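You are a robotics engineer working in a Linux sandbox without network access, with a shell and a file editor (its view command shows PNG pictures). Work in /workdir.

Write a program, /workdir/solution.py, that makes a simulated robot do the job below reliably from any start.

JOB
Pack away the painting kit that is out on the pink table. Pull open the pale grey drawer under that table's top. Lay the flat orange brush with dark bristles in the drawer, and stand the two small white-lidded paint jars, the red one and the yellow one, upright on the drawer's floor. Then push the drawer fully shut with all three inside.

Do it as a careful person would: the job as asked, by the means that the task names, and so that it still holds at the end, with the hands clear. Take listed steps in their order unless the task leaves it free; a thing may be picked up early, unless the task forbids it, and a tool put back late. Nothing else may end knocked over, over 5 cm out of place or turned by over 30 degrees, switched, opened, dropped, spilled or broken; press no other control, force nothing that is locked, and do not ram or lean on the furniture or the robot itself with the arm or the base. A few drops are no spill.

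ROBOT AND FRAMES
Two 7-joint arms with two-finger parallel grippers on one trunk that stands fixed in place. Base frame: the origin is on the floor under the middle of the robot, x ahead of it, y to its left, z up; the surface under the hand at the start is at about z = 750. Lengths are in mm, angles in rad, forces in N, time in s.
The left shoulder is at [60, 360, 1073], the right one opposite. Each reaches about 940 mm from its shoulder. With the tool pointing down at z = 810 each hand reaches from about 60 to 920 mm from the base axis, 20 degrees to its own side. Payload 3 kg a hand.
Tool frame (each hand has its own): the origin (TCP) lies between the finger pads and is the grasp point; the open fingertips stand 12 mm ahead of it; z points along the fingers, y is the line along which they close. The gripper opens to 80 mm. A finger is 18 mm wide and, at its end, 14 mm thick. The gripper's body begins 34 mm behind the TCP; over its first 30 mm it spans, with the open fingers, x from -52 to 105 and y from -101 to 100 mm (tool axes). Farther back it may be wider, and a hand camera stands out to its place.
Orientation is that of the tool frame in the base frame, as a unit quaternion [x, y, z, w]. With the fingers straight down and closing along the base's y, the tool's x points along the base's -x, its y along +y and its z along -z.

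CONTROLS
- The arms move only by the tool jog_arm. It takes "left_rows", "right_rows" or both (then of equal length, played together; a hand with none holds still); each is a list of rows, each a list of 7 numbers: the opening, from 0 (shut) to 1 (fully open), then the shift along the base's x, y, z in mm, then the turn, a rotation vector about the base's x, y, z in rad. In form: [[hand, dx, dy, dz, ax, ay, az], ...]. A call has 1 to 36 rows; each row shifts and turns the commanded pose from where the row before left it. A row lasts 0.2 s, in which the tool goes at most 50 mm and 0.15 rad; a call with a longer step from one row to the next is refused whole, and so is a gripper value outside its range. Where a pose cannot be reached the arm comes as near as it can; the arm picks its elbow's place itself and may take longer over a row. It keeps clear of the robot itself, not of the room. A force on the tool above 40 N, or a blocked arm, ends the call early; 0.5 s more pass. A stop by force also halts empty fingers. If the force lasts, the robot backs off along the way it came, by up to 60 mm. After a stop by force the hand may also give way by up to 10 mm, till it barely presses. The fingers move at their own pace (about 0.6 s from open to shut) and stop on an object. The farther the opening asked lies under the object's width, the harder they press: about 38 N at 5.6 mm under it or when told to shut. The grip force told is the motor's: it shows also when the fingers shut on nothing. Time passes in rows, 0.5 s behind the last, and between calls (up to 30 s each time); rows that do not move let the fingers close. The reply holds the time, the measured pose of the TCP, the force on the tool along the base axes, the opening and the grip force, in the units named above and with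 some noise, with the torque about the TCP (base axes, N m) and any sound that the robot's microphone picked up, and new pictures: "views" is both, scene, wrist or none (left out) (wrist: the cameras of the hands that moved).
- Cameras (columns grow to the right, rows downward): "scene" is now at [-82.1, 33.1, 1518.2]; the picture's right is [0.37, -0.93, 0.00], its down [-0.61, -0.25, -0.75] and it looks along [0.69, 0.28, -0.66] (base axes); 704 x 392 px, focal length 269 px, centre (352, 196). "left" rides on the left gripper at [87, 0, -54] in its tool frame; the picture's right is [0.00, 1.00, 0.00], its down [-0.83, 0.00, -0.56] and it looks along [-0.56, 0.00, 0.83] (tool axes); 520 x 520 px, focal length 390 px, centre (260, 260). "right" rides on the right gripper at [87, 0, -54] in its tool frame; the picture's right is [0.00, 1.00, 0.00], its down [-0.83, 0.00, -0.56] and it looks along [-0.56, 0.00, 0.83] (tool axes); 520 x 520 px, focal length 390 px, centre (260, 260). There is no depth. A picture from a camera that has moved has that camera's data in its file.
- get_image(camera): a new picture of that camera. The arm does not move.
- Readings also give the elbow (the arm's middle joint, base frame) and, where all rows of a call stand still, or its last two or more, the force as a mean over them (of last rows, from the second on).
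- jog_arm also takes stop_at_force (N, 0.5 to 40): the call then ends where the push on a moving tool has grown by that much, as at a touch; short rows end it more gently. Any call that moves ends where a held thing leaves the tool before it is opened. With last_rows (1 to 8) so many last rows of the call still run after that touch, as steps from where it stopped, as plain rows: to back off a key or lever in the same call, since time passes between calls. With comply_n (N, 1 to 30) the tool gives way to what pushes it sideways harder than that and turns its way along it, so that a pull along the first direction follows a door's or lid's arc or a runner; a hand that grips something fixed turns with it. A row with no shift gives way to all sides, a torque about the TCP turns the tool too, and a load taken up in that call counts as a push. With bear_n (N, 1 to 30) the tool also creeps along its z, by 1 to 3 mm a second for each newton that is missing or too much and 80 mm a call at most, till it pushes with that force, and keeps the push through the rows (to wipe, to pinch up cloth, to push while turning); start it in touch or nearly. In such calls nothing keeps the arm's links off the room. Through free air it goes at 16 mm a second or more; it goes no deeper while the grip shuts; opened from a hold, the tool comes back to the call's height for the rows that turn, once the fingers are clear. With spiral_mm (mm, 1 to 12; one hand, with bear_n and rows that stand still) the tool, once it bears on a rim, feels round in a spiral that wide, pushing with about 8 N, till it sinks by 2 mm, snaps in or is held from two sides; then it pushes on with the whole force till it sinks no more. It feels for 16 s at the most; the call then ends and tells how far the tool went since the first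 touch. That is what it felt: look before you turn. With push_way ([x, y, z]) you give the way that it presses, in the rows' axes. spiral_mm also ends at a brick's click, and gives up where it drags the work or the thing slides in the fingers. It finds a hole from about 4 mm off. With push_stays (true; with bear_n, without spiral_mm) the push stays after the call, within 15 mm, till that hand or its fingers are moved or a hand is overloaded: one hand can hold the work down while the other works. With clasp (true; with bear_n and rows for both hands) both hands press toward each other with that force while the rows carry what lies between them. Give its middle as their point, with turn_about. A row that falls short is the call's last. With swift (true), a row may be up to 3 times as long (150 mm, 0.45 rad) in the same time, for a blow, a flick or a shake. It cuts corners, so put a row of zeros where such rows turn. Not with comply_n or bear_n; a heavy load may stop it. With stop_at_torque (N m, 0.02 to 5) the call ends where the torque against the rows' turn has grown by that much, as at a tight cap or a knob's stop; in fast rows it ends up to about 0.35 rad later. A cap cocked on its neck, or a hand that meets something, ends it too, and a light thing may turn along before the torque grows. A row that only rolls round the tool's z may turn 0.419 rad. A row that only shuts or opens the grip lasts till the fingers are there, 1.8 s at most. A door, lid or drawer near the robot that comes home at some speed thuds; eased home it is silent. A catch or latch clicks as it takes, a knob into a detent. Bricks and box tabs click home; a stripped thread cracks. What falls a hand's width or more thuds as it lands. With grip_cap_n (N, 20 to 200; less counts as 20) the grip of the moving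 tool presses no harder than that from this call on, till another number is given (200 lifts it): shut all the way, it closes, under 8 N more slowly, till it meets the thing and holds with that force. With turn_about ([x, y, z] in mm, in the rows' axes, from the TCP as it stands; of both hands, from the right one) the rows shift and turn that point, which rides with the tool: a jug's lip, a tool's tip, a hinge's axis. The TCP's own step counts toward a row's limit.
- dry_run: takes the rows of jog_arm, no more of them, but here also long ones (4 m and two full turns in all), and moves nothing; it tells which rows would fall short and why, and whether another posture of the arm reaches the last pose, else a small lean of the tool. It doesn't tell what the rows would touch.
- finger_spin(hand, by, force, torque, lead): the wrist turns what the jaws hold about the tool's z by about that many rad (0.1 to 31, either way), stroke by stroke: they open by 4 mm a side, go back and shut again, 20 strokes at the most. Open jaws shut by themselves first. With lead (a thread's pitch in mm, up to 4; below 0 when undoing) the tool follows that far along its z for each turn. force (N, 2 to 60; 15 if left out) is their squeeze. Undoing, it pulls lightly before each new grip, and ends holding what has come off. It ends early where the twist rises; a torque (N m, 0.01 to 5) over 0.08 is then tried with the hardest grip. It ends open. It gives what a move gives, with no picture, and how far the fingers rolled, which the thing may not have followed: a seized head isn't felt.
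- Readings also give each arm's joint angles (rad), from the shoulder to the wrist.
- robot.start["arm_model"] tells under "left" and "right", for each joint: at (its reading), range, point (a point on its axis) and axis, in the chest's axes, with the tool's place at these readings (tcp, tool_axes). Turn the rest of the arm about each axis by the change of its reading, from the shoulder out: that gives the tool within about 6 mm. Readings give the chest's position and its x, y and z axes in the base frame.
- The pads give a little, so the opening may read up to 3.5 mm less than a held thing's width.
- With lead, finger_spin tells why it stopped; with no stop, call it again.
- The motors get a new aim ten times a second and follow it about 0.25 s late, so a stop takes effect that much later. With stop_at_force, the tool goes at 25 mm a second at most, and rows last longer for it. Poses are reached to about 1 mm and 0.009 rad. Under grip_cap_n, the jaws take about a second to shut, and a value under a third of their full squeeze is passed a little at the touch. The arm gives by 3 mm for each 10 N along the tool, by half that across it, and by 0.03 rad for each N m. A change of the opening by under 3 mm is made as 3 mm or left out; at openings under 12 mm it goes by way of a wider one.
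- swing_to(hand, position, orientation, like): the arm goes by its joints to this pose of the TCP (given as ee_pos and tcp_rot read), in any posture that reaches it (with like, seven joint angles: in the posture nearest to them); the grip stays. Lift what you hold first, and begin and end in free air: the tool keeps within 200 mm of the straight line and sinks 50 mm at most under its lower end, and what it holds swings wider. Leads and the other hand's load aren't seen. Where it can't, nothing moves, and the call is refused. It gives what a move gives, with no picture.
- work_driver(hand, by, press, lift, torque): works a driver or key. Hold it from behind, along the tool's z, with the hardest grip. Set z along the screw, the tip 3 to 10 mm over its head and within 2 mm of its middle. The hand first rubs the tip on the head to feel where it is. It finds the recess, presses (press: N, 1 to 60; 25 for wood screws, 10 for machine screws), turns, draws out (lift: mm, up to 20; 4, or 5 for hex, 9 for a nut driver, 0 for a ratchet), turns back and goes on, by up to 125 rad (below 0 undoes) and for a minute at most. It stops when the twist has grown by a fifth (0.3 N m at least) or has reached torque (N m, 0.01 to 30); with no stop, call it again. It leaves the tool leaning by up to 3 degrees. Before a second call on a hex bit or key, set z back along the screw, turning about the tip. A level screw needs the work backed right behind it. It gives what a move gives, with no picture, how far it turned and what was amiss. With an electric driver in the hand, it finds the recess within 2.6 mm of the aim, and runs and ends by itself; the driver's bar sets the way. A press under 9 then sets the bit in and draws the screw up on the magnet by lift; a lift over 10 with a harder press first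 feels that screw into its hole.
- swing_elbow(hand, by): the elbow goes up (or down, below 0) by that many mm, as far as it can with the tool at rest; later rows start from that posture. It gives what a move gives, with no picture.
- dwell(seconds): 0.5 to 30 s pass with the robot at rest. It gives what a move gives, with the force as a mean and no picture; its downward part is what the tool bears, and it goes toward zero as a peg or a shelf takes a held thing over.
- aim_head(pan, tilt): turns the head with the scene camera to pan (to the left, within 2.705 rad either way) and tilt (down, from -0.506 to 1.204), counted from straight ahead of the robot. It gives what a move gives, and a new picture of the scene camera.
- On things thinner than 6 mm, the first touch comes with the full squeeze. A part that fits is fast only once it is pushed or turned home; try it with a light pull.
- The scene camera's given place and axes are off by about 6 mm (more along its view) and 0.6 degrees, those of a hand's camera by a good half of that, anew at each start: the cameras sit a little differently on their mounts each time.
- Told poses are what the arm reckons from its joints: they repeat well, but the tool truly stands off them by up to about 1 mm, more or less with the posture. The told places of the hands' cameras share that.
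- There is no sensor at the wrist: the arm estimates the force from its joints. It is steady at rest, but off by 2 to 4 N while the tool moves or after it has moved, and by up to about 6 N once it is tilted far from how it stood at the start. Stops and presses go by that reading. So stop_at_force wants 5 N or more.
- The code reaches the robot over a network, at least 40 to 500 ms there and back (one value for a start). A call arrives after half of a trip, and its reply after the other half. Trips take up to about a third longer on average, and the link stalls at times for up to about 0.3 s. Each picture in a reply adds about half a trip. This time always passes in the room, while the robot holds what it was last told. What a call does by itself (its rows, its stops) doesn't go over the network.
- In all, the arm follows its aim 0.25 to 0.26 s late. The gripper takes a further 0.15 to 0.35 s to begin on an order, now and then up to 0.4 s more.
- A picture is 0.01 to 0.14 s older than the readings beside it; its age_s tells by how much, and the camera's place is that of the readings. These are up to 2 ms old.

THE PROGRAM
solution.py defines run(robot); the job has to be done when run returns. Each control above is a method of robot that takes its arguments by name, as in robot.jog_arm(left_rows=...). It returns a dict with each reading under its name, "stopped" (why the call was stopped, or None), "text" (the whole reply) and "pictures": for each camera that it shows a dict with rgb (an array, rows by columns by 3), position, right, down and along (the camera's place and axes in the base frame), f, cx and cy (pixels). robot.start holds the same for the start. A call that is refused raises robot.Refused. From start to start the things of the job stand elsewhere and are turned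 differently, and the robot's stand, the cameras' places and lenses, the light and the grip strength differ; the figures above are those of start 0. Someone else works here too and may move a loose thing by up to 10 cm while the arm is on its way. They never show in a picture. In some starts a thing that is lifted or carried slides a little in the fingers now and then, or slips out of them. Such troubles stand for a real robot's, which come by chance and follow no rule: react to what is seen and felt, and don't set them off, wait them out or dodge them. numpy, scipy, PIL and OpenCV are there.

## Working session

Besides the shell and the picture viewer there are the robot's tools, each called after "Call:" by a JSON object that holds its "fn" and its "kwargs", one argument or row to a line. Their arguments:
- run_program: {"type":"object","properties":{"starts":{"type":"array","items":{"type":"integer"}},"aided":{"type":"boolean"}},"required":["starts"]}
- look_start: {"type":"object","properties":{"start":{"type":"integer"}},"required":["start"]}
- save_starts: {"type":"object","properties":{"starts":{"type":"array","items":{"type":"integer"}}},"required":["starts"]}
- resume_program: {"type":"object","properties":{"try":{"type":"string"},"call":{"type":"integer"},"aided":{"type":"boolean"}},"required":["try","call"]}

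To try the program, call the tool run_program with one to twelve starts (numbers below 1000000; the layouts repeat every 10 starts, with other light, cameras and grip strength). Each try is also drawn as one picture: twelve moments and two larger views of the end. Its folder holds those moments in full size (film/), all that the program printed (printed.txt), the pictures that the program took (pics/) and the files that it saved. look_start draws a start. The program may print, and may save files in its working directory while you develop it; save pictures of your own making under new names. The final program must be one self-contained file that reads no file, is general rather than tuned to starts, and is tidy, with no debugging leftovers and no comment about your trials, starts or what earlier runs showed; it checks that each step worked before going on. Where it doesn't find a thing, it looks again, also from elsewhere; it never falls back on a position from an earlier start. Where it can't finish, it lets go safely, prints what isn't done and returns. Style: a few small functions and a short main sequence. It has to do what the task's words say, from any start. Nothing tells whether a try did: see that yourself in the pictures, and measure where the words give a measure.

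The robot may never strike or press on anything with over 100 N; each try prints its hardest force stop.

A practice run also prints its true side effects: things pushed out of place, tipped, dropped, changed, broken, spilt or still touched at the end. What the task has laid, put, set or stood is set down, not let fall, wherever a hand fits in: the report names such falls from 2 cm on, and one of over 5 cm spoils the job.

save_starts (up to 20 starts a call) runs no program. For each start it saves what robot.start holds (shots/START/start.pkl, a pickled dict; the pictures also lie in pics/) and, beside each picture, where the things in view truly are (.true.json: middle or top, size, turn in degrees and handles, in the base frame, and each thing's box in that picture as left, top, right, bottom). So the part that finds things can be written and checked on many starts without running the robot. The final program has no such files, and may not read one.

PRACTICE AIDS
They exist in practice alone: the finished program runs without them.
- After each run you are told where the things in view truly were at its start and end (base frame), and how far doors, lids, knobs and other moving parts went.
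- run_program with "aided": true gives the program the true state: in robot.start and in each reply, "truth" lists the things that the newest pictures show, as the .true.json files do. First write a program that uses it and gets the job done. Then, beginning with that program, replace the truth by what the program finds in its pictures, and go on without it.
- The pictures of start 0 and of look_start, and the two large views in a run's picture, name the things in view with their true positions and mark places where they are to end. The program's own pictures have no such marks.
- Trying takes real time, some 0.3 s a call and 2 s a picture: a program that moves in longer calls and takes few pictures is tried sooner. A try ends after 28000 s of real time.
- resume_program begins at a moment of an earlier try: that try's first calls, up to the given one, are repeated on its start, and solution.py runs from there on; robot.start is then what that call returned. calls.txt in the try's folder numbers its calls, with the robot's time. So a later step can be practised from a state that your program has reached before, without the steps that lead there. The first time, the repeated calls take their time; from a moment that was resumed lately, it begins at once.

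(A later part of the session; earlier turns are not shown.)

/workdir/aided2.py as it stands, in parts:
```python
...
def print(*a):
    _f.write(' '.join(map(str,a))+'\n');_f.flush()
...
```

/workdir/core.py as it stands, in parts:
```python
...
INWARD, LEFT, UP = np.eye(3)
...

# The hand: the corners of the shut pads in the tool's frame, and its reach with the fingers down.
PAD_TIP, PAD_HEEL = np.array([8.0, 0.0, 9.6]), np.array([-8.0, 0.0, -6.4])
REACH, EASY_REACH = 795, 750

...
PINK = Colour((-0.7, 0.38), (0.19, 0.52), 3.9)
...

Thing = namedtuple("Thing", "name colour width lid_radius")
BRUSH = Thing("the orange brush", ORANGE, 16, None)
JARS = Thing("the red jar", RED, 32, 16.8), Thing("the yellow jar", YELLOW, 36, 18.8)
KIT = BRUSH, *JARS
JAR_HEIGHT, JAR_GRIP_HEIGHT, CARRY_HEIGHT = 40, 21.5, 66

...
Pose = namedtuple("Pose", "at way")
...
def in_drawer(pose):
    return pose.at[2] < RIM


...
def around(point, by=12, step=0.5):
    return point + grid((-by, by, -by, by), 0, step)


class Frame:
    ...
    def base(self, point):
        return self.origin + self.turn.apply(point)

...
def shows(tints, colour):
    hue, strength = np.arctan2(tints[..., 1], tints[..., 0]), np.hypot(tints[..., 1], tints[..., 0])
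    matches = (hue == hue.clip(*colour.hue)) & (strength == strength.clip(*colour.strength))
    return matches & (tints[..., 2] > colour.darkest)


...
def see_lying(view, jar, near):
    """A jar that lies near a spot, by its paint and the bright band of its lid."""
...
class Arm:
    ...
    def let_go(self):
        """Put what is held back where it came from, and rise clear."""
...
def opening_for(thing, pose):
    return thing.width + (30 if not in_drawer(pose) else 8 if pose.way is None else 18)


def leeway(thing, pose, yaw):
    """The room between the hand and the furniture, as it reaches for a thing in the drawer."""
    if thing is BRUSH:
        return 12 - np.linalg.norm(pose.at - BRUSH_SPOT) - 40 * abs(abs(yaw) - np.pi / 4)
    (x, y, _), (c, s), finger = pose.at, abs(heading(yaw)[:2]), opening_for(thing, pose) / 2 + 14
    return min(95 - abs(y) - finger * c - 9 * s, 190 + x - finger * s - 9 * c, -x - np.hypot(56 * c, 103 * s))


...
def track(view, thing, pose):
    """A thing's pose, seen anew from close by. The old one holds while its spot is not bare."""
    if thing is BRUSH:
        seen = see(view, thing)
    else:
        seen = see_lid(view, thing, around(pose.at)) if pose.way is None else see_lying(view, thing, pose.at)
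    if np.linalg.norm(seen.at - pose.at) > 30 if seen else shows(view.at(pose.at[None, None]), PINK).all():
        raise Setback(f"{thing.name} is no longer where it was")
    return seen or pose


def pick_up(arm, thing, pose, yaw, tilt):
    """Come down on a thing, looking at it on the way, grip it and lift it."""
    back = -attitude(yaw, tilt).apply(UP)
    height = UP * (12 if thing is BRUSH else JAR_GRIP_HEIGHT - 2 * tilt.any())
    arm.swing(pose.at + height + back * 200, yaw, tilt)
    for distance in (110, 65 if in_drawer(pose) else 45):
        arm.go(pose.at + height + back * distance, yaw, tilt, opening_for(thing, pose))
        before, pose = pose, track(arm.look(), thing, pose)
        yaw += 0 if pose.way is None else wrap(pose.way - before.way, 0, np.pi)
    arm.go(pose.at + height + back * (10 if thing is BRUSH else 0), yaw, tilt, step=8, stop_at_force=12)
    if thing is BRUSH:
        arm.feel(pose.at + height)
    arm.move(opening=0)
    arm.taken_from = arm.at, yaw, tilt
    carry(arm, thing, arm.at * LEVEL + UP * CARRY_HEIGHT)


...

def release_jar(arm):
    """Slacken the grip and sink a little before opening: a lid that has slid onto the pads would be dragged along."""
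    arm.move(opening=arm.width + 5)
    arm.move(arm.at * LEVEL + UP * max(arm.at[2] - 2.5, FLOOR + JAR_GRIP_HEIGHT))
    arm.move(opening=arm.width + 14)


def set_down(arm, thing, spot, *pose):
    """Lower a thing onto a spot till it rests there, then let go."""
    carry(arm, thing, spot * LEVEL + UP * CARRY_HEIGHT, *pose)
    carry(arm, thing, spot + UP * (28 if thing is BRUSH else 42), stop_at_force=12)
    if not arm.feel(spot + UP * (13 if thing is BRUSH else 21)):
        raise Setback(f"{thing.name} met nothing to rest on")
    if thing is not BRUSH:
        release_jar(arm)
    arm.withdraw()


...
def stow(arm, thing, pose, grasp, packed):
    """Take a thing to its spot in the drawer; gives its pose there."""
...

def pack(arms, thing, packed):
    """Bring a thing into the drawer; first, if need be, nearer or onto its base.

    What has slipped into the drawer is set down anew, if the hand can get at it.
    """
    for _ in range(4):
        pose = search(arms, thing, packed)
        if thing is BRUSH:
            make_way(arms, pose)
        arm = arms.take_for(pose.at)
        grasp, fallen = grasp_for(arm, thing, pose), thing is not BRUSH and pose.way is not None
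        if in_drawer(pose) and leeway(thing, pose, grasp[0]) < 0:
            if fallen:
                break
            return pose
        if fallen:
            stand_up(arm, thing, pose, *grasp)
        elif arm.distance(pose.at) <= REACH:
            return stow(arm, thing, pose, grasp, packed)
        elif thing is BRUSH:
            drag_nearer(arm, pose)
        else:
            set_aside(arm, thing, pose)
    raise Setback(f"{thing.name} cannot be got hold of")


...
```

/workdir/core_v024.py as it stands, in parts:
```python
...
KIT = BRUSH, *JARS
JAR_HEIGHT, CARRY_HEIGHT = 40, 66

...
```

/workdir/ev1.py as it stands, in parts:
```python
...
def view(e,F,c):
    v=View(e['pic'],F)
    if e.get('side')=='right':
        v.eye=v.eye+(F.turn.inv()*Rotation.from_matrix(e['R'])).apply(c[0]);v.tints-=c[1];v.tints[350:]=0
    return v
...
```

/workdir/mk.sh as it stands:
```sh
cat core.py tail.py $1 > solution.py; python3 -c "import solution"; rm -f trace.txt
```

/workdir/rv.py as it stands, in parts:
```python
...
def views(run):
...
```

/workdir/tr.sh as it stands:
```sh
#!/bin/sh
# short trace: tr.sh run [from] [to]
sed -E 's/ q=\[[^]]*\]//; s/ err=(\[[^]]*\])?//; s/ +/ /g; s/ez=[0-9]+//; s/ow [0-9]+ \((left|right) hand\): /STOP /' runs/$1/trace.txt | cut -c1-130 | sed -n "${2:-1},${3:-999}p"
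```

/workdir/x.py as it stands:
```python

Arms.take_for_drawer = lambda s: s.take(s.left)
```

```bash
cd /workdir && python3 - <<'EOF'
s = open('core.py').read()
def rep(a, b):
    global s
    assert s.count(a) == 1, a
    s = s.replace(a, b)
rep('"name colour width lid_radius"', '"name colour width grip_height lid_radius"')
rep('ORANGE, 16, None)', 'ORANGE, 16, 12, None)')
rep('RED, 32, 16.8)', 'RED, 32, 21.5, 16.8)')
rep('YELLOW, 36, 18.8)', 'YELLOW, 36, 21.5, 18.8)')
rep('JAR_HEIGHT, JAR_GRIP_HEIGHT, CARRY_HEIGHT = 40, 21.5, 66', 'JAR_HEIGHT, CARRY_HEIGHT = 40, 66')
rep('(12 if thing is BRUSH else JAR_GRIP_HEIGHT - 2 * tilt.any())', '(thing.grip_height - (2 if tilt.any() else 0))')
rep('''def release_jar(arm):
    """Slacken the grip and sink a little before opening: a lid that has slid onto the pads would be dragged along."""
''', '''def release_jar(arm, jar):
    """Slacken the grip and sink a little before opening, so that the pads cannot drag the jar by its lid."""
''')
rep('FLOOR + JAR_GRIP_HEIGHT', 'FLOOR + jar.grip_height')
rep('release_jar(arm)\n', 'release_jar(arm, thing)\n')
rep('spot + UP * (28 if thing is BRUSH else 42)', 'spot + UP * (thing.grip_height + 20)')
rep('spot + UP * (13 if thing is BRUSH else 21)', 'spot + UP * thing.grip_height')
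open('core.py', 'w').write(s)
EOF
cat inj.py; for f in f1 f2 f3; do echo "-- $f"; cat $f.py; done; for d in runs/01[5-9]* runs/02[0-2]*; do echo $d $(grep -c '>stand_up' $d/trace.txt) $(tail -3 $d/solution.py | head -2 | cut -c1-100); done
```

```text
# ---- dev fault injection: chosen by the table's place and the brush's place ----
_go = Arm.go
_held = [None]; _count = {}
_pu = pick_up
def pick_up(arm, thing, *a):
    _count[thing.name] = _count.get(thing.name, 0) + 1
    _held[0] = None; _pu(arm, thing, *a); _held[0] = thing
def _drop(arm):
    _log('INJECT drop'); _held[0] = None
    arm.move(opening=arm.width + 25); arm.move(arm.at + UP * 30); arm.move(opening=0); raise Setback("injected drop")
_fired = set()
def _g(s, to, *a, **k):
    th = _held[0]
    for n, (name, cond, prep) in enumerate(FAULTS):
        if th and n not in _fired and name in th.name and cond(s, np.array(to, float)):
            _fired.add(n); prep(s); _drop(s)
    return _go(s, to, *a, **k)
Arm.go = _g
-- f1
FAULTS = [('red', lambda s, to: to[0] == 35, lambda s: s.move(s.at * LEVEL + UP * 45, tilt=lean(s.posture()[0], -0.8))),
          ('yellow', lambda s, to: to[2] < -30, lambda s: s.move(s.at * LEVEL + UP * -5))]
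-- f2
FAULTS = [('brush', lambda s, to: to[2] < -30, lambda s: s.move(s.at * LEVEL + UP * -10)),
          ('yellow', lambda s, to: to[2] < -30, lambda s: s.move(s.at * LEVEL + UP * -5))]
-- f3
FAULTS = [('red', lambda s, to: to[2] < -30, lambda s: s.move(s.at * LEVEL + UP * -20 + INWARD * 30, tilt=lean(np.pi, 0.6))),
          ('yellow', lambda s, to: to[2] < -30, lambda s: s.move(s.at * LEVEL + UP * -5))]
runs/015_start32 4 Arm.go = _g FAULTS = [('red', lambda s, to: to[0] == 35, lambda s: s.move(s.at NOTES.md aided1.py aided2.py bw.py core.py core_v013.py core_v014.py core_v016.py core_v021.py core_v023.py core_v024.py crop.py ev1.py ev2.py ev3.py ev4.py ev5.py ev5b.py ev6.py ev7.py f1.py f2.py f3.py geo.py inj.py kin.py lastlook.py lib0.py lib1.py logs.py mk.sh mont.py pics runs rv.py sd.py shots sl.py sm.sh solution.py st1.py st10.py st2.py st3.py st4.py st5.py st6.py st7.py st8.py st9.py start0 summ.py t1.py tail.py tr.sh v vm.py x.py LEVEL + UP NOTES.md aided1.py aided2.py bw.py core.py core_v013.py core_v014.py core_v016.py core_v021.py core_v023.py core_v024.py crop.py ev1.py ev2.py ev3.py ev4.py ev5.py ev5b.py ev6.py ev7.py f1.py f2.py f3.py geo.py inj.py kin.py lastlook.py lib0.py lib1.py logs.py mk.sh mont.py pics runs rv.py sd.py shots sl.py sm.sh solution.py st1.py st10.py st2.py st3.py st4.py st5.py st6.py st7.py st8.py st9.py start0 summ.py t1.py tail.py tr.sh v vm.py x.py 45, tilt=lean(s.po
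runs/015_start37 4 Arm.go = _g FAULTS = [('red', lambda s, to: to[0] == 35, lambda s: s.move(s.at NOTES.md aided1.py aided2.py bw.py core.py core_v013.py core_v014.py core_v016.py core_v021.py core_v023.py core_v024.py crop.py ev1.py ev2.py ev3.py ev4.py ev5.py ev5b.py ev6.py ev7.py f1.py f2.py f3.py geo.py inj.py kin.py lastlook.py lib0.py lib1.py logs.py mk.sh mont.py pics runs rv.py sd.py shots sl.py sm.sh solution.py st1.py st10.py st2.py st3.py st4.py st5.py st6.py st7.py st8.py st9.py start0 summ.py t1.py tail.py tr.sh v vm.py x.py LEVEL + UP NOTES.md aided1.py aided2.py bw.py core.py core_v013.py core_v014.py core_v016.py core_v021.py core_v023.py core_v024.py crop.py ev1.py ev2.py ev3.py ev4.py ev5.py ev5b.py ev6.py ev7.py f1.py f2.py f3.py geo.py inj.py kin.py lastlook.py lib0.py lib1.py logs.py mk.sh mont.py pics runs rv.py sd.py shots sl.py sm.sh solution.py st1.py st10.py st2.py st3.py st4.py st5.py st6.py st7.py st8.py st9.py start0 summ.py t1.py tail.py tr.sh v vm.py x.py 45, tilt=lean(s.po
runs/016_start32 2 Arm.go = _g FAULTS = [('red', lambda s, to: to[0] == 35, lambda s: s.move(s.at NOTES.md aided1.py aided2.py bw.py core.py core_v013.py core_v014.py core_v016.py core_v021.py core_v023.py core_v024.py crop.py ev1.py ev2.py ev3.py ev4.py ev5.py ev5b.py ev6.py ev7.py f1.py f2.py f3.py geo.py inj.py kin.py lastlook.py lib0.py lib1.py logs.py mk.sh mont.py pics runs rv.py sd.py shots sl.py sm.sh solution.py st1.py st10.py st2.py st3.py st4.py st5.py st6.py st7.py st8.py st9.py start0 summ.py t1.py tail.py tr.sh v vm.py x.py LEVEL + UP NOTES.md aided1.py aided2.py bw.py core.py core_v013.py core_v014.py core_v016.py core_v021.py core_v023.py core_v024.py crop.py ev1.py ev2.py ev3.py ev4.py ev5.py ev5b.py ev6.py ev7.py f1.py f2.py f3.py geo.py inj.py kin.py lastlook.py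 lib0.py lib1.py logs.py mk.sh mont.py pics runs rv.py sd.py shots sl.py sm.sh solution.py st1.py st10.py st2.py st3.py st4.py st5.py st6.py st7.py st8.py st9.py start0 summ.py t1.py tail.py tr.sh v vm.py x.py 45, tilt=lean(s.po
runs/016_start37 2 Arm.go = _g FAULTS = [('red', lambda s, to: to[0] == 35, lambda s: s.move(s.at NOTES.md aided1.py aided2.py bw.py core.py core_v013.py core_v014.py core_v016.py core_v021.py core_v023.py core_v024.py crop.py ev1.py ev2.py ev3.py ev4.py ev5.py ev5b.py ev6.py ev7.py f1.py f2.py f3.py geo.py inj.py kin.py lastlook.py lib0.py lib1.py logs.py mk.sh mont.py pics runs rv.py sd.py shots sl.py sm.sh solution.py st1.py st10.py st2.py st3.py st4.py st5.py st6.py st7.py st8.py st9.py start0 summ.py t1.py tail.py tr.sh v vm.py x.py LEVEL + UP NOTES.md aided1.py aided2.py bw.py core.py core_v013.py core_v014.py core_v016.py core_v021.py core_v023.py core_v024.py crop.py ev1.py ev2.py ev3.py ev4.py ev5.py ev5b.py ev6.py ev7.py f1.py f2.py f3.py geo.py inj.py kin.py lastlook.py lib0.py lib1.py logs.py mk.sh mont.py pics runs rv.py sd.py shots sl.py sm.sh solution.py st1.py st10.py st2.py st3.py st4.py st5.py st6.py st7.py st8.py st9.py start0 summ.py t1.py tail.py tr.sh v vm.py x.py 45, tilt=lean(s.po
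runs/017_start32 4 Arm.go = _g FAULTS = [('brush', lambda s, to: to[2] < -30, lambda s: s.move(s.at NOTES.md aided1.py aided2.py bw.py core.py core_v013.py core_v014.py core_v016.py core_v021.py core_v023.py core_v024.py crop.py ev1.py ev2.py ev3.py ev4.py ev5.py ev5b.py ev6.py ev7.py f1.py f2.py f3.py geo.py inj.py kin.py lastlook.py lib0.py lib1.py logs.py mk.sh mont.py pics runs rv.py sd.py shots sl.py sm.sh solution.py st1.py st10.py st2.py st3.py st4.py st5.py st6.py st7.py st8.py st9.py start0 summ.py t1.py tail.py tr.sh v vm.py x.py LEVEL + UP NOTES.md aided1.py aided2.py bw.py core.py core_v013.py core_v014.py core_v016.py core_v021.py core_v023.py core_v024.py crop.py ev1.py ev2.py ev3.py ev4.py ev5.py ev5b.py ev6.py ev7.py f1.py f2.py f3.py geo.py inj.py kin.py lastlook.py lib0.py lib1.py logs.py mk.sh mont.py pics runs rv.py sd.py shots sl.py sm.sh solution.py st1.py st10.py st2.py st3.py st4.py st5.py st6.py st7.py st8.py st9.py start0 summ.py t1.py tail.py tr.sh v vm.py x.py -10)),
runs/017_start37 0 Arm.go = _g FAULTS = [('brush', lambda s, to: to[2] < -30, lambda s: s.move(s.at NOTES.md aided1.py aided2.py bw.py core.py core_v013.py core_v014.py core_v016.py core_v021.py core_v023.py core_v024.py crop.py ev1.py ev2.py ev3.py ev4.py ev5.py ev5b.py ev6.py ev7.py f1.py f2.py f3.py geo.py inj.py kin.py lastlook.py lib0.py lib1.py logs.py mk.sh mont.py pics runs rv.py sd.py shots sl.py sm.sh solution.py st1.py st10.py st2.py st3.py st4.py st5.py st6.py st7.py st8.py st9.py start0 summ.py t1.py tail.py tr.sh v vm.py x.py LEVEL + UP NOTES.md aided1.py aided2.py bw.py core.py core_v013.py core_v014.py core_v016.py core_v021.py core_v023.py core_v024.py crop.py ev1.py ev2.py ev3.py ev4.py ev5.py ev5b.py ev6.py ev7.py f1.py f2.py f3.py geo.py inj.py kin.py lastlook.py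 lib0.py lib1.py logs.py mk.sh mont.py pics runs rv.py sd.py shots sl.py sm.sh solution.py st1.py st10.py st2.py st3.py st4.py st5.py st6.py st7.py st8.py st9.py start0 summ.py t1.py tail.py tr.sh v vm.py x.py -10)),
runs/018_start32 4 Arm.go = _g FAULTS = [('red', lambda s, to: to[2] < -30, lambda s: s.move(s.at NOTES.md aided1.py aided2.py bw.py core.py core_v013.py core_v014.py core_v016.py core_v021.py core_v023.py core_v024.py crop.py ev1.py ev2.py ev3.py ev4.py ev5.py ev5b.py ev6.py ev7.py f1.py f2.py f3.py geo.py inj.py kin.py lastlook.py lib0.py lib1.py logs.py mk.sh mont.py pics runs rv.py sd.py shots sl.py sm.sh solution.py st1.py st10.py st2.py st3.py st4.py st5.py st6.py st7.py st8.py st9.py start0 summ.py t1.py tail.py tr.sh v vm.py x.py LEVEL + UP NOTES.md aided1.py aided2.py bw.py core.py core_v013.py core_v014.py core_v016.py core_v021.py core_v023.py core_v024.py crop.py ev1.py ev2.py ev3.py ev4.py ev5.py ev5b.py ev6.py ev7.py f1.py f2.py f3.py geo.py inj.py kin.py lastlook.py lib0.py lib1.py logs.py mk.sh mont.py pics runs rv.py sd.py shots sl.py sm.sh solution.py st1.py st10.py st2.py st3.py st4.py st5.py st6.py st7.py st8.py st9.py start0 summ.py t1.py tail.py tr.sh v vm.py x.py -20 + INWARD NOTES.md aided1.py aided2.py bw.py core.py core_v013.py core_v014.py core_v016.py core_v021.py core_v023.py core_v024.py crop.py ev1.py ev2.py ev3.py ev4.py ev5.py ev5b.py ev6.py ev7.py f1.py f2.py f3.py geo.py inj.py kin.py lastlook.py lib0.py lib1.py logs.py mk.sh mont.py pics runs rv.py sd.py shots sl.py sm.sh solution.py st1.py st10.py st2.py st3.py st4.py st5.py st6.py st7.py st8.py st9.py start0 summ.py t1.py tail.py tr.sh v vm.py x.py 30,
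runs/018_start33 1 Arm.go = _g FAULTS = [('red', lambda s, to: to[2] < -30, lambda s: s.move(s.at NOTES.md aided1.py aided2.py bw.py core.py core_v013.py core_v014.py core_v016.py core_v021.py core_v023.py core_v024.py crop.py ev1.py ev2.py ev3.py ev4.py ev5.py ev5b.py ev6.py ev7.py f1.py f2.py f3.py geo.py inj.py kin.py lastlook.py lib0.py lib1.py logs.py mk.sh mont.py pics runs rv.py sd.py shots sl.py sm.sh solution.py st1.py st10.py st2.py st3.py st4.py st5.py st6.py st7.py st8.py st9.py start0 summ.py t1.py tail.py tr.sh v vm.py x.py LEVEL + UP NOTES.md aided1.py aided2.py bw.py core.py core_v013.py core_v014.py core_v016.py core_v021.py core_v023.py core_v024.py crop.py ev1.py ev2.py ev3.py ev4.py ev5.py ev5b.py ev6.py ev7.py f1.py f2.py f3.py geo.py inj.py kin.py lastlook.py lib0.py lib1.py logs.py mk.sh mont.py pics runs rv.py sd.py shots sl.py sm.sh solution.py st1.py st10.py st2.py st3.py st4.py st5.py st6.py st7.py st8.py st9.py start0 summ.py t1.py tail.py tr.sh v vm.py x.py -20 + INWARD NOTES.md aided1.py aided2.py bw.py core.py core_v013.py core_v014.py core_v016.py core_v021.py core_v023.py core_v024.py crop.py ev1.py ev2.py ev3.py ev4.py ev5.py ev5b.py ev6.py ev7.py f1.py f2.py f3.py geo.py inj.py kin.py lastlook.py lib0.py lib1.py logs.py mk.sh mont.py pics runs rv.py sd.py shots sl.py sm.sh solution.py st1.py st10.py st2.py st3.py st4.py st5.py st6.py st7.py st8.py st9.py start0 summ.py t1.py tail.py tr.sh v vm.py x.py 30,
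runs/019_start10 0 arm.move(arm.at + heading(out) NOTES.md aided1.py aided2.py bw.py core.py core_v013.py core_v014.py core_v016.py core_v021.py core_v023.py core_v024.py crop.py ev1.py ev2.py ev3.py ev4.py ev5.py ev5b.py ev6.py ev7.py f1.py f2.py f3.py geo.py inj.py kin.py lastlook.py lib0.py lib1.py logs.py mk.sh mont.py pics runs rv.py sd.py shots sl.py sm.sh solution.py st1.py st10.py st2.py st3.py st4.py st5.py st6.py st7.py st8.py st9.py start0 summ.py t1.py tail.py tr.sh v vm.py x.py 70, step=8) arm.withdraw(); _log('INJECT slid', arm.distance(far))
runs/019_start18 0 arm.move(arm.at + heading(out) NOTES.md aided1.py aided2.py bw.py core.py core_v013.py core_v014.py core_v016.py core_v021.py core_v023.py core_v024.py crop.py ev1.py ev2.py ev3.py ev4.py ev5.py ev5b.py ev6.py ev7.py f1.py f2.py f3.py geo.py inj.py kin.py lastlook.py lib0.py lib1.py logs.py mk.sh mont.py pics runs rv.py sd.py shots sl.py sm.sh solution.py st1.py st10.py st2.py st3.py st4.py st5.py st6.py st7.py st8.py st9.py start0 summ.py t1.py tail.py tr.sh v vm.py x.py 70, step=8) arm.withdraw(); _log('INJECT slid', arm.distance(far))
runs/020_start10 1 arm.move(arm.at + heading(out) NOTES.md aided1.py aided2.py bw.py core.py core_v013.py core_v014.py core_v016.py core_v021.py core_v023.py core_v024.py crop.py ev1.py ev2.py ev3.py ev4.py ev5.py ev5b.py ev6.py ev7.py f1.py f2.py f3.py geo.py inj.py kin.py lastlook.py lib0.py lib1.py logs.py mk.sh mont.py pics runs rv.py sd.py shots sl.py sm.sh solution.py st1.py st10.py st2.py st3.py st4.py st5.py st6.py st7.py st8.py st9.py start0 summ.py t1.py tail.py tr.sh v vm.py x.py 70, step=6, bear_n=8, push_way=[0, 0, -1]) arm.withdraw(); _log('INJECT slid', arm.distance(far))
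runs/020_start18 0 arm.move(arm.at + heading(out) NOTES.md aided1.py aided2.py bw.py core.py core_v013.py core_v014.py core_v016.py core_v021.py core_v023.py core_v024.py crop.py ev1.py ev2.py ev3.py ev4.py ev5.py ev5b.py ev6.py ev7.py f1.py f2.py f3.py geo.py inj.py kin.py lastlook.py lib0.py lib1.py logs.py mk.sh mont.py pics runs rv.py sd.py shots sl.py sm.sh solution.py st1.py st10.py st2.py st3.py st4.py st5.py st6.py st7.py st8.py st9.py start0 summ.py t1.py tail.py tr.sh v vm.py x.py 70, step=6, bear_n=8, push_way=[0, 0, -1]) arm.withdraw(); _log('INJECT slid', arm.distance(far))
runs/021_start10 0 arm.move(arm.at + far - pose.at, step=6, bear_n=8, push_way=[0, 0, -1]) arm.withdraw(); _log('INJECT slid', arm.distance(far))
runs/021_start16 0 arm.move(arm.at + far - pose.at, step=6, bear_n=8, push_way=[0, 0, -1]) arm.withdraw(); _log('INJECT slid', arm.distance(far))
runs/022_start13 0 Arm.swing = _sw
```

```bash
cd /workdir; cat inj.py f1.py > x.py; sh mk.sh x.py
```

```text
(no output)
```

Call:
{"fn": "run_program", "kwargs": {
  "starts": [32,37]
}}

```text
start 32: the program ran to its end; ended at 532 s after 295 calls; force stops 0; side effects: none; picture: runs/037_start32/film.png
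truly, at the start (base frame, mm): pink table drawer middle [682.0, -346.0, 675.0], slid to 0.0 (shut 0.0, open 210.0); orange flat brush middle [439.0, -494.0, 753.0], turned -165.0 degrees; red paint jar middle [573.0, -601.0, 768.0], turned -135.0 degrees; yellow paint jar middle [665.0, -481.0, 768.0], turned -135.0 degrees; red paint jar lid middle [573.0, -601.0, 784.0], turned -135.0 degrees; yellow paint jar lid middle [665.0, -481.0, 784.0], turned -135.0 degrees; boxed eraser middle [460.0, -686.0, 762.0], turned -135.0 degrees; candle tin middle [740.0, -50.0, 763.0], turned -135.0 degrees; steel tweezers middle [750.0, -124.0, 754.0], turned -44.0 degrees; tweezers leaf middle [746.0, -109.0, 755.0], turned to -0.0 degrees (shut 6.0, open 0.0); curled wax shaving middle [768.0, -164.0, 751.0], turned -87.0 degrees; candle tin middle [796.0, -105.0, 763.0], turned -135.0 degrees; curled wax shaving middle [782.0, -176.0, 751.0], turned -47.0 degrees; candle tin middle [793.0, -15.0, 763.0], turned -135.0 degrees
truly, at the end (base frame, mm): pink table drawer middle [533.0, -198.0, 675.0], slid to 210.0 (shut 0.0, open 210.0); orange flat brush middle [493.0, -170.0, 667.0], turned -179.0 degrees; floor of the pink table drawer top [514.0, -179.0, 663.0], turned -135.0 degrees; red paint jar middle [489.0, -105.0, 682.0], turned 22.0 degrees; yellow paint jar middle [486.0, -221.0, 682.0], turned -156.0 degrees; boxed eraser middle [460.0, -686.0, 762.0], turned -135.0 degrees; toy frog middle [640.0, -777.0, 814.0], turned -149.0 degrees; toy crab middle [724.0, -687.0, 797.0], turned -143.0 degrees; yellow paint jar lid middle [486.0, -221.0, 698.0], turned -156.0 degrees; toy duck middle [706.0, -723.0, 792.0], turned -143.0 degrees; pink bauble middle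 [767.0, -583.0, 785.0], turned -135.0 degrees
truly, parts that move: pink table drawer slides from 0 (shut) to 210 (open) mm: 0 at the start, 0 to 210 on the way, 210 at the end; tweezers leaf turns from 6 (shut) to 0 (open) degrees: -0 at the start, -0 to -0 on the way, -0 at the end; bright pink case lid turns from 0 (shut) to 170 (open) degrees: 0 at the start, 0 to 0 on the way, 0 at the end; clear craft case lid turns from 0 (shut) to 170 (open) degrees: -0 at the start, -0 to -0 on the way, -0 at the end; pale pink case lid turns from 0 (shut) to 170 (open) degrees: 0 at the start, 0 to 0 on the way, 0 at the end; upper organiser drawer slides from 0 (shut) to 62 (open) mm: 0 at the start, 0 to 0 on the way, 0 at the end; lower organiser drawer slides from 0 (shut) to 62 (open) mm: 0 at the start, 0 to 0 on the way, 0 at the end
Setback: injected drop
Setback: the red jar is no longer where it was
Setback: the red jar is no longer where it was
Setback: injected drop
Setback: stopped in row 9 (right hand): the force on the tool changed by as much as was asked; the commanded pose now lies on the row's line, as far along as the tool got
Setback: stopped in row 9 (right hand): the force on the tool changed by as much as was asked; the commanded pose now lies on the row's line, as far along as the tool got
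Setback: stopped in row 9 (right hand): the force on the tool changed by as much as was asked; the commanded pose now lies on the row's line, as far along as the tool got
Setback: stopped in row 9 (right hand): the force on the tool changed by as much as was asked; the commanded pose now lies on the row's line, as far along as the tool got
Not done: packing the yellow jar, shutting the drawer. Reason: 5 attempts to pack failed

start 37: the program ran to its end; ended at 390 s after 238 calls; force stops 0; side effects: jar i was dropped, not set down; picture: runs/037_start37/film.png
truly, at the start (base frame, mm): pink table drawer middle [727.0, 137.0, 675.0], slid to 0.0 (shut 0.0, open 210.0); orange flat brush middle [698.0, -50.0, 753.0], turned -27.0 degrees; red paint jar middle [830.0, -120.0, 768.0], turned -90.0 degrees; yellow paint jar middle [810.0, 30.0, 768.0], turned -90.0 degrees; candle tin middle [559.0, 388.0, 763.0], turned -90.0 degrees; steel tweezers middle [618.0, 342.0, 754.0], turned 1.0 degrees; tweezers leaf middle [605.0, 350.0, 755.0], turned to -0.0 degrees (shut 6.0, open 0.0); candle tin middle [572.0, 450.0, 763.0], turned -90.0 degrees; candle tin middle [637.0, 389.0, 763.0], turned -90.0 degrees; curled wax shaving middle [653.0, 317.0, 751.0], turned -67.0 degrees; curled wax shaving middle [659.0, 326.0, 751.0], turned -42.0 degrees; candle tin middle [639.0, 450.0, 763.0], turned -90.0 degrees; curled wax shaving middle [666.0, 317.0, 751.0], turned 55.0 degrees; candle tin middle [555.0, 511.0, 763.0], turned -90.0 degrees; curled wax shaving middle [677.0, 329.0, 751.0], turned -2.0 degrees; curled wax shaving middle [678.0, 365.0, 751.0], turned 53.0 degrees
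truly, at the end (base frame, mm): pink table drawer middle [727.0, 137.0, 675.0], slid to -0.0 (shut 0.0, open 210.0); orange flat brush middle [690.0, 143.0, 667.0], turned 44.0 degrees; red paint jar middle [630.0, 173.0, 682.0], turned 1.0 degrees; yellow paint jar middle [706.0, 66.0, 682.0], turned -72.0 degrees; candle tin middle [555.0, 511.0, 763.0], turned -90.0 degrees; candle tin middle [559.0, 572.0, 763.0], turned -90.0 degrees; candle tin middle [572.0, 450.0, 763.0], turned -90.0 degrees; candle tin middle [559.0, 388.0, 763.0], turned -90.0 degrees; candle tin middle [575.0, 638.0, 763.0], turned -90.0 degrees; candle tin middle [643.0, 511.0, 763.0], turned -90.0 degrees; candle tin middle [639.0, 450.0, 763.0], turned -90.0 degrees; candle tin middle [640.0, 572.0, 763.0], turned -90.0 degrees; tweezers leaf middle [605.0, 350.0, 755.0], turned to -0.0 degrees (shut 6.0, open 0.0); candle tin middle [637.0, 389.0, 763.0], turned -90.0 degrees; steel tweezers middle [618.0, 342.0, 754.0], turned 1.0 degrees; candle tin middle [637.0, 633.0, 763.0], turned -90.0 degrees
truly, parts that move: pink table drawer slides from 0 (shut) to 210 (open) mm: 0 at the start, 0 to 210 on the way, -0 at the end; tweezers leaf turns from 6 (shut) to 0 (open) degrees: -0 at the start, -0 to -0 on the way, -0 at the end; hot plate dial turns from 0 (shut) to 243 (open) degrees: 0 at the start, 0 to 0 on the way, 0 at the end; clear craft case lid turns from 0 (shut) to 170 (open) degrees: -0 at the start, -0 to -0 on the way, -0 at the end; bright pink case lid turns from 0 (shut) to 170 (open) degrees: 0 at the start, 0 to 0 on the way, 0 at the end; pale pink case lid turns from 0 (shut) to 170 (open) degrees: 0 at the start, 0 to 0 on the way, 0 at the end; upper organiser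 drawer slides from 0 (shut) to 62 (open) mm: 0 at the start, 0 to 0 on the way, 0 at the end
Setback: injected drop
Setback: the red jar is no longer where it was
Setback: injected drop
```

```bash
cd /workdir && n=$(grep -n 'INJECT' runs/037_start32/trace.txt | tail -1 | cut -d: -f1); ./tr.sh 037_start32 $((n-4)) $((n+62)) | grep -vE 'pic |=see \(|SWING|^ *!(pack|stow)'; grep -nE '^ *!pick_up' runs/037_start32/trace.txt runs/037_start37/trace.txt | cut -c1-100
```

```text
 t=425.7 r at=[ 35.3 -59.6 65.4] F=[-1.3, -1.3, -0.4] w=33.0  
 >set_down (R yel [-74. -36. -87.])
 t=427.7 r at=[-73.3 -35.6 66.1] F=[-1.4, -2.1, 0.2] w=33.0  
 t=429.1 r at=[-74. -35.5 -4.8] F=[0.0, -1.3, 1.1] w=33.0  
 INJECT drop
 t=430.5 r at=[-73.7 -35.5 -4.9] F=[0.3, -1.3, 1.6] w=57.9  
 t=431.5 r at=[-74.2 -36. 25. ] F=[0.6, -0.9, 1.0] w=57.9  
 t=433.3 r at=[-74.2 -35.7 25.3] F=[0.1, -1.0, 2.3] w=0.0  
 !set_down injected drop
t=434.4 r at=[-74.2 -35.7 25.2] F=[0.1, -1.0, 2.3] w=0.0  
t=435.9 r at=[-73.6 -35.3 100.3] F=[0.7, 0.7, 0.1] w=0.0  
>pack (. yel {ora:P([-98.3 -0.7 -87. ] -2.34) red:P([-152.5 36.5 -87. ] None)})
 >search (. yel {ora:P([-98.3 -0.7 -87. ] -2.34) red:P([-152.5 36.5 -87. ] None)})
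 =see_lid (. yel ~[ 258.6 -420.6 0. ]) None
 =see_lid (. yel ~[ 257. -424.8 0. ]) None
 =see_lid (. yel ~[-89.2 -3.7 -87. ]) P([-72. -47. -87.] None)
 =search P([-72. -47. -87.] None)
 >stow (R yel P([-72. -47. -87.] None) (0.00 [0. 0. 0.]) {ora:P([-98.3 -0.7 -87. ] -2.34) red:P([-152.5 36.5 -87. ] None)})
 >pick_up (R yel P([-72. -47. -87.] None) 0.00 [0. 0. 0.])
 t=450.9 r at=[-71.7 -46.9 44.2] F=[0.8, -1.2, 1.1] w=44.0  
 =see_lid (. yel ~[-72. -47. -87.]) P([-71.5 -47. -87. ] None)
 =track (. yel P([-72. -47. -87.] None)) P([-71.5 -47. -87. ] None)
 t=452.6 r at=[-71.6 -47.2 -0.4] F=[0.7, -1.0, 3.1] w=44.0  
 =see_lid (. yel ~[-71.5 -47. -87. ]) P([-70.5 -46.5 -87. ] None)
 =track (. yel P([-71.5 -47. -87. ] None)) P([-70.5 -46.5 -87. ] None)
 t=456.5 r at=[-71.2 -45.3 -49.5] F=[0.9, -0.6, 2.2] w=43.8  STOP the force on the tool changed by as much as 
 !pick_up stopped in rSTOP the force on the tool changed by as much as was asked; the commanded pose now lies on the row's line, a
t=457.5 r at=[-71.3 -45.6 -49.2] F=[2.5, 1.4, 0.9] w=43.3  
t=459.3 r at=[-71.4 -47.8 99.7] F=[0.0, -0.4, -0.2] w=44.0  
>pack (. yel {ora:P([-98.3 -0.7 -87. ] -2.34) red:P([-152.5 36.5 -87. ] None)})
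 >search (. yel {ora:P([-98.3 -0.7 -87. ] -2.34) red:P([-152.5 36.5 -87. ] None)})
 =see_lid (. yel ~[ 258.3 -420.3 0. ]) None
 =see_lid (. yel ~[ 258. -425.6 0. ]) None
 =see_lid (. yel ~[-89.2 -3.7 -87. ]) P([-72. -47. -87.] None)
 =search P([-72. -47. -87.] None)
 >stow (R yel P([-72. -47. -87.] None) (0.00 [0. 0. 0.]) {ora:P([-98.3 -0.7 -87. ] -2.34) red:P([-152.5 36.5 -87. ] None)})
runs/037_start32/trace.txt:156:  !pick_up the red jar is no longer where it was
runs/037_start32/trace.txt:197:  !pick_up the red jar is no longer where it was
runs/037_start32/trace.txt:401:  !pick_up stopped in row 9 (right hand): the force on the tool chang
runs/037_start32/trace.txt:436:  !pick_up stopped in row 9 (right hand): the force on the tool chang
runs/037_start32/trace.txt:471:  !pick_up stopped in row 9 (right hand): the force on the tool chang
runs/037_start32/trace.txt:506:  !pick_up stopped in row 9 (right hand): the force on the tool chang
runs/037_start37/trace.txt:191:  !pick_up the red jar is no longer where it was
```

```bash
cd /workdir && python3 - <<'EOF'
s = open('core.py').read()
def rep(a, b):
    global s
    assert s.count(a) == 1, a
    s = s.replace(a, b)
rep('opening_for(thing, pose) / 2 + 14', 'opening_for(thing, pose) / 2 + FINGER_THICKNESS')
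rep('''# The hand: the corners of the shut pads in the tool's frame, and its reach with the fingers down.
''', '''# The hand: the corners of the shut pads in the tool's frame, a finger at its root, the reach with the fingers down.
''')
rep('REACH, EASY_REACH = 795, 750', 'FINGER_THICKNESS = 26\nREACH, EASY_REACH = 795, 750')
rep('''def pack(arms, thing, packed):
    """Bring a thing into the drawer; first, if need be, nearer or onto its base.

    What has slipped into the drawer is set down anew, if the hand can get at it.
    """
''', '''def reseat(arm, thing, pose, grasp, packed):
    """Set down anew what has slipped into the drawer. If the hand cannot get at it, it stays."""
    try:
        return stow(arm, thing, pose, grasp, packed) if leeway(thing, pose, grasp[0]) >= 0 else pose
    except Setback as setback:
        print("Setback:", setback)
        arm.let_go()
        return pose


def pack(arms, thing, packed):
    """Bring a thing into the drawer; first, if need be, nearer or onto its base."""
''')
rep('''        if in_drawer(pose) and leeway(thing, pose, grasp[0]) < 0:
            if fallen:
                break
            return pose
''', '''        if in_drawer(pose) and not fallen:
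            return reseat(arm, thing, pose, grasp, packed)
        if in_drawer(pose) and leeway(thing, pose, grasp[0]) < 0:
            break
''')
open('core.py', 'w').write(s)
EOF
awk 'length>120' core.py; sed -n '/^def reseat/,/^def take_stock/p' core.py; ./tr.sh 037_start32 135 200 | grep -E 'see_lid|track|=search|>|!pick' | cut -c1-120; cat inj.py f2.py > x.py; sh mk.sh x.py
```

```text
def reseat(arm, thing, pose, grasp, packed):
    """Set down anew what has slipped into the drawer. If the hand cannot get at it, it stays."""
    try:
        return stow(arm, thing, pose, grasp, packed) if leeway(thing, pose, grasp[0]) >= 0 else pose
    except Setback as setback:
        print("Setback:", setback)
        arm.let_go()
        return pose


def pack(arms, thing, packed):
    """Bring a thing into the drawer; first, if need be, nearer or onto its base."""
    for _ in range(4):
        pose = search(arms, thing, packed)
        if thing is BRUSH:
            make_way(arms, pose)
        arm = arms.take_for(pose.at)
        grasp, fallen = grasp_for(arm, thing, pose), thing is not BRUSH and pose.way is not None
        if in_drawer(pose) and not fallen:
            return reseat(arm, thing, pose, grasp, packed)
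        if in_drawer(pose) and leeway(thing, pose, grasp[0]) < 0:
            break
        if fallen:
            stand_up(arm, thing, pose, *grasp)
        elif arm.distance(pose.at) <= REACH:
            return stow(arm, thing, pose, grasp, packed)
        elif thing is BRUSH:
            drag_nearer(arm, pose)
        else:
            set_aside(arm, thing, pose)
    raise Setback(f"{thing.name} cannot be got hold of")


def take_stock(arms, packed):
 =track (. red P([ 287.5 -260.2 0. ] 0.41)) P([ 285.1 -258.1 0. ] 0.55)
 =track (. red P([ 285.1 -258.1 0. ] 0.55)) P([ 283.3 -256.4 0. ] 0.26)
 >set_down (R red [ 175. -240. 0.] -1.14 [0. 0. 0.])
 >pick_up (R red P([ 175. -240. 0.] 5.15) 2.01 [ 0.4 0.2 -0. ])
 !track the red jar is no longer where it was
 !pick_up the red jar is no longer where it was
>pack (. red {ora:P([-97.9 -0.1 -87. ] -2.34)})
 >search (. red {ora:P([-97.9 -0.1 -87. ] -2.34)})
 =see_lid (. red ~[ 188.9 -240.7 0. ]) None
 =search P([ 173.9 -239.3 0. ] -1.05)
 >stand_up (R red P([ 173.9 -239.3 0. ] -1.05) 2.09 [ 0. -0. 0.])
 >pick_up (R red P([ 173.9 -239.3 0. ] -1.05) 2.09 [ 0. -0. 0.])
 =track (. red P([ 173.9 -239.3 0. ] -1.05)) P([ 173.9 -239.3 0. ] -1.18)
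 =track (. red P([ 173.9 -239.3 0. ] -1.18)) P([ 172.8 -237.6 0. ] -1.13)
 >set_down (R red [ 85. -160. 0.] 2.25 [0. 0. 0.])
 >pick_up (R red P([ 85. -160. 0.] 5.39) 2.25 [ 0.4 0.3 -0. ])
 !track the red jar is no longer where it was
 !pick_up the red jar is no longer where it was
```

```bash
cd /workdir && cat rv.py | head -20; for r in 037_start32 037_start37; do grep -B2 '!track' runs/$r/trace.txt | grep -E 'pic|at=' | sed -E 's/ q=\[[^]]*\]//' | cut -c1-80; grep -B6 '!track' runs/$r/trace.txt | grep '>pick_up'; done
```

```text
import glob,pickle,numpy as np,cv2,geo,core
def views(run):
    V=pickle.load(open(f'/workdir/runs/{run}/views.pkl','rb'));fs=[f for f in sorted(glob.glob(f'/workdir/runs/{run}/pics/*.png')) if 'scene' not in f and '/000_' not in f]
    assert len(V)==len(fs),(len(V),len(fs))
    def get(i):
        p=geo.load(fs[i]);v=core.View(p,core.Frame());v.eye,v.axes=V[i][1],V[i][2];v.rgb=p['rgb'];v.file=fs[i]
        if V[i][3] is not None:v.tints-=V[i][3];v.tints[350:,abs(np.arange(520)-260)>=(0 if isinstance(V[i][0],str) else 1.9*V[i][0])]=0
        return v
    return get,len(V)
   t=177.4 r at=[ 194.9 -283.3  118.6] err=[-0.3  0.1  0.1] F=[-0.5, -0.7, 0.7] 
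   pic 19
   t=221.6 r at=[ 115.1 -197.1  118.4] err=[ 0.1  0.2 -0.1] F=[0.9, -0.7, 0.4] w
   pic 24
  >pick_up (R red P([ 175. -240.    0.] 5.15) 2.01 [ 0.4  0.2 -0. ])
  >pick_up (R red P([  85. -160.    0.] 5.39) 2.25 [ 0.4  0.3 -0. ])
   t=182.3 r at=[ 128.2 -160.4   60. ] err=[ 0.4 -0.1 -0. ] F=[1.8, 1.4, 1.0] w=
   pic 24
```

```bash
cd /workdir && grep -B12 '!track' runs/037_start37/trace.txt | grep -E '>pick_up|=track'; python3 - <<'EOF'
import rv, core, numpy as np, cv2
out = []
for run, i, at in (('037_start32', 19, [175, -240, 0]), ('037_start32', 24, [85, -160, 0]), ('037_start37', 24, None)):
    get, n = rv.views(run); v = get(i)
    im = v.rgb.copy()
    if at is not None:
        at = np.array(at, float)
        s = (at - v.eye) @ v.axes.T; p = v.centre + v.f * s[:2] / s[2]
        cv2.circle(im, tuple(int(x) for x in p), 3, (0, 255, 0), -1)
        print(run, i, v.at(at[None, None]), core.shows(v.at(core.around(at, 8, 2)), core.PINK).mean(), core.see_lying(v, core.JARS[0], at))
    out.append(cv2.resize(im, (400, 400)))
cv2.imwrite('v/m.png', cv2.cvtColor(np.hstack(out), cv2.COLOR_RGB2BGR))
EOF
```

```text
  >pick_up (R red P([ 120. -145.    0.] 5.22) 2.08 [ 0.4  0.2 -0. ])
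   =track (. red P([ 120. -145.    0.] 5.22)) P([ 118.2 -143.2    0. ] -1.05)
037_start32 19 [[[0.19677967 0.03095864 4.500184  ]]] 0.9506172839506173 None
037_start32 24 [[[0.1956571  0.03858234 4.6043677 ]]] 0.9876543209876543 None
```

View /workdir/v/m.png

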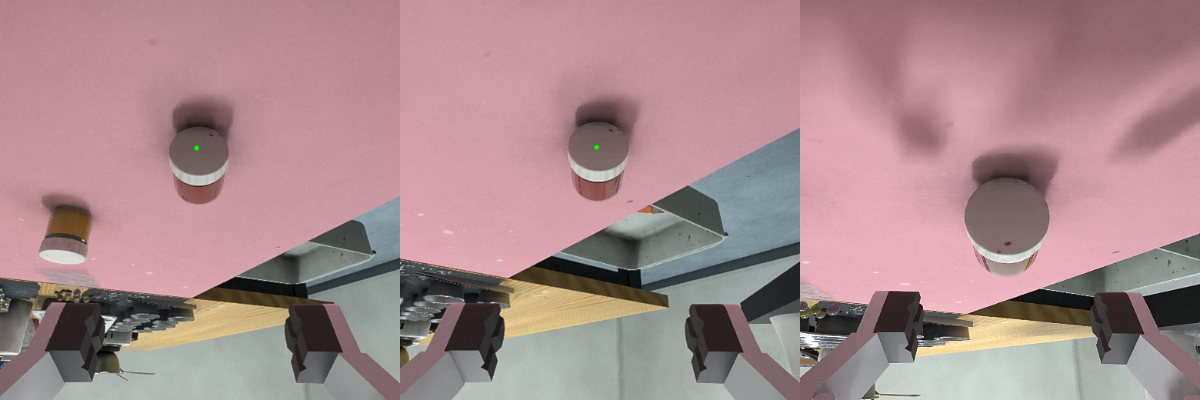

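```bash
cd /workdir && python3 - <<'EOF'
s = open('core.py').read()
a = '''    if np.linalg.norm(seen.at - pose.at) > 30 if seen else shows(view.at(pose.at[None, None]), PINK).all():
'''
b = '''    column = np.linspace(pose.at, pose.at + UP * JAR_HEIGHT, 12)[None]
    if np.linalg.norm(seen.at - pose.at) > 30 if seen else shows(view.at(column), PINK).all():
'''
assert s.count(a) == 1
open('core.py', 'w').write(s.replace(a, b))
EOF
python3 - <<'EOF'
import rv, core, numpy as np
for run, i, at, way in (('037_start32', 19, [175, -240, 0], 5.15), ('037_start32', 24, [85, -160, 0], 5.39), ('037_start37', 24, [118.2, -143.2, 0], -1.05), ('037_start32', 19, [130, -270, 0], 5.15)):
    v = rv.views(run)[0](i)
    try: print(core.track(v, core.JARS[0], core.Pose(np.array(at, float), way)))
    except core.Setback as e: print(e)
EOF
cat inj.py f1.py > x.py; sh mk.sh x.py
```

```text
Pose(at=array([ 175., -240.,    0.]), way=5.15)
Pose(at=array([  85., -160.,    0.]), way=5.39)
Pose(at=array([ 118.2, -143.2,    0. ]), way=-1.05)
the red jar is no longer where it was
```

Call:
{"fn": "run_program", "kwargs": {
  "starts": [32]
}}

```text
start 32: the program ran to its end; ended at 422 s after 217 calls; force stops 0; side effects: none; picture: runs/038_start32/film.png
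truly, at the start (base frame, mm): pink table drawer middle [682.0, -346.0, 675.0], slid to 0.0 (shut 0.0, open 210.0); orange flat brush middle [439.0, -494.0, 753.0], turned -165.0 degrees; red paint jar middle [573.0, -601.0, 768.0], turned -135.0 degrees; yellow paint jar middle [665.0, -481.0, 768.0], turned -135.0 degrees; red paint jar lid middle [573.0, -601.0, 784.0], turned -135.0 degrees; yellow paint jar lid middle [665.0, -481.0, 784.0], turned -135.0 degrees; boxed eraser middle [460.0, -686.0, 762.0], turned -135.0 degrees; candle tin middle [740.0, -50.0, 763.0], turned -135.0 degrees; steel tweezers middle [750.0, -124.0, 754.0], turned -44.0 degrees; tweezers leaf middle [746.0, -109.0, 755.0], turned to -0.0 degrees (shut 6.0, open 0.0); curled wax shaving middle [768.0, -164.0, 751.0], turned -87.0 degrees; candle tin middle [796.0, -105.0, 763.0], turned -135.0 degrees; curled wax shaving middle [782.0, -176.0, 751.0], turned -47.0 degrees; candle tin middle [793.0, -15.0, 763.0], turned -135.0 degrees
truly, at the end (base frame, mm): pink table drawer middle [682.0, -346.0, 675.0], slid to -0.0 (shut 0.0, open 210.0); boxed eraser middle [460.0, -686.0, 762.0], turned -135.0 degrees; toy frog middle [640.0, -777.0, 814.0], turned -149.0 degrees; toy mouse middle [680.0, -745.0, 803.0], turned -149.0 degrees; toy duck middle [706.0, -723.0, 792.0], turned -143.0 degrees; pink bauble middle [767.0, -583.0, 785.0], turned -135.0 degrees
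truly, parts that move: pink table drawer slides from 0 (shut) to 210 (open) mm: 0 at the start, 0 to 210 on the way, -0 at the end; tweezers leaf turns from 6 (shut) to 0 (open) degrees: -0 at the start, -0 to -0 on the way, -0 at the end; clear craft case lid turns from 0 (shut) to 170 (open) degrees: -0 at the start, -0 to -0 on the way, -0 at the end; bright pink case lid turns from 0 (shut) to 170 (open) degrees: 0 at the start, 0 to 0 on the way, 0 at the end; pale pink case lid turns from 0 (shut) to 170 (open) degrees: 0 at the start, 0 to 0 on the way, 0 at the end; upper organiser drawer slides from 0 (shut) to 62 (open) mm: 0 at the start, 0 to 0 on the way, 0 at the end; lower organiser drawer slides from 0 (shut) to 62 (open) mm: 0 at the start, 0 to 0 on the way, 0 at the end
Setback: injected drop
Setback: injected drop
```

```bash
cd /workdir && cp core.py solution.py && cp core.py core_v039.py && python3 -m pyflakes solution.py 2>&1 | head; python3 -c "import solution"; grep -nE "open\(|INJECT|trace|pickle|truth" solution.py; awk 'length>120' solution.py; wc -l solution.py
```

```text
python3.13: No module named pyflakes
800 solution.py
```

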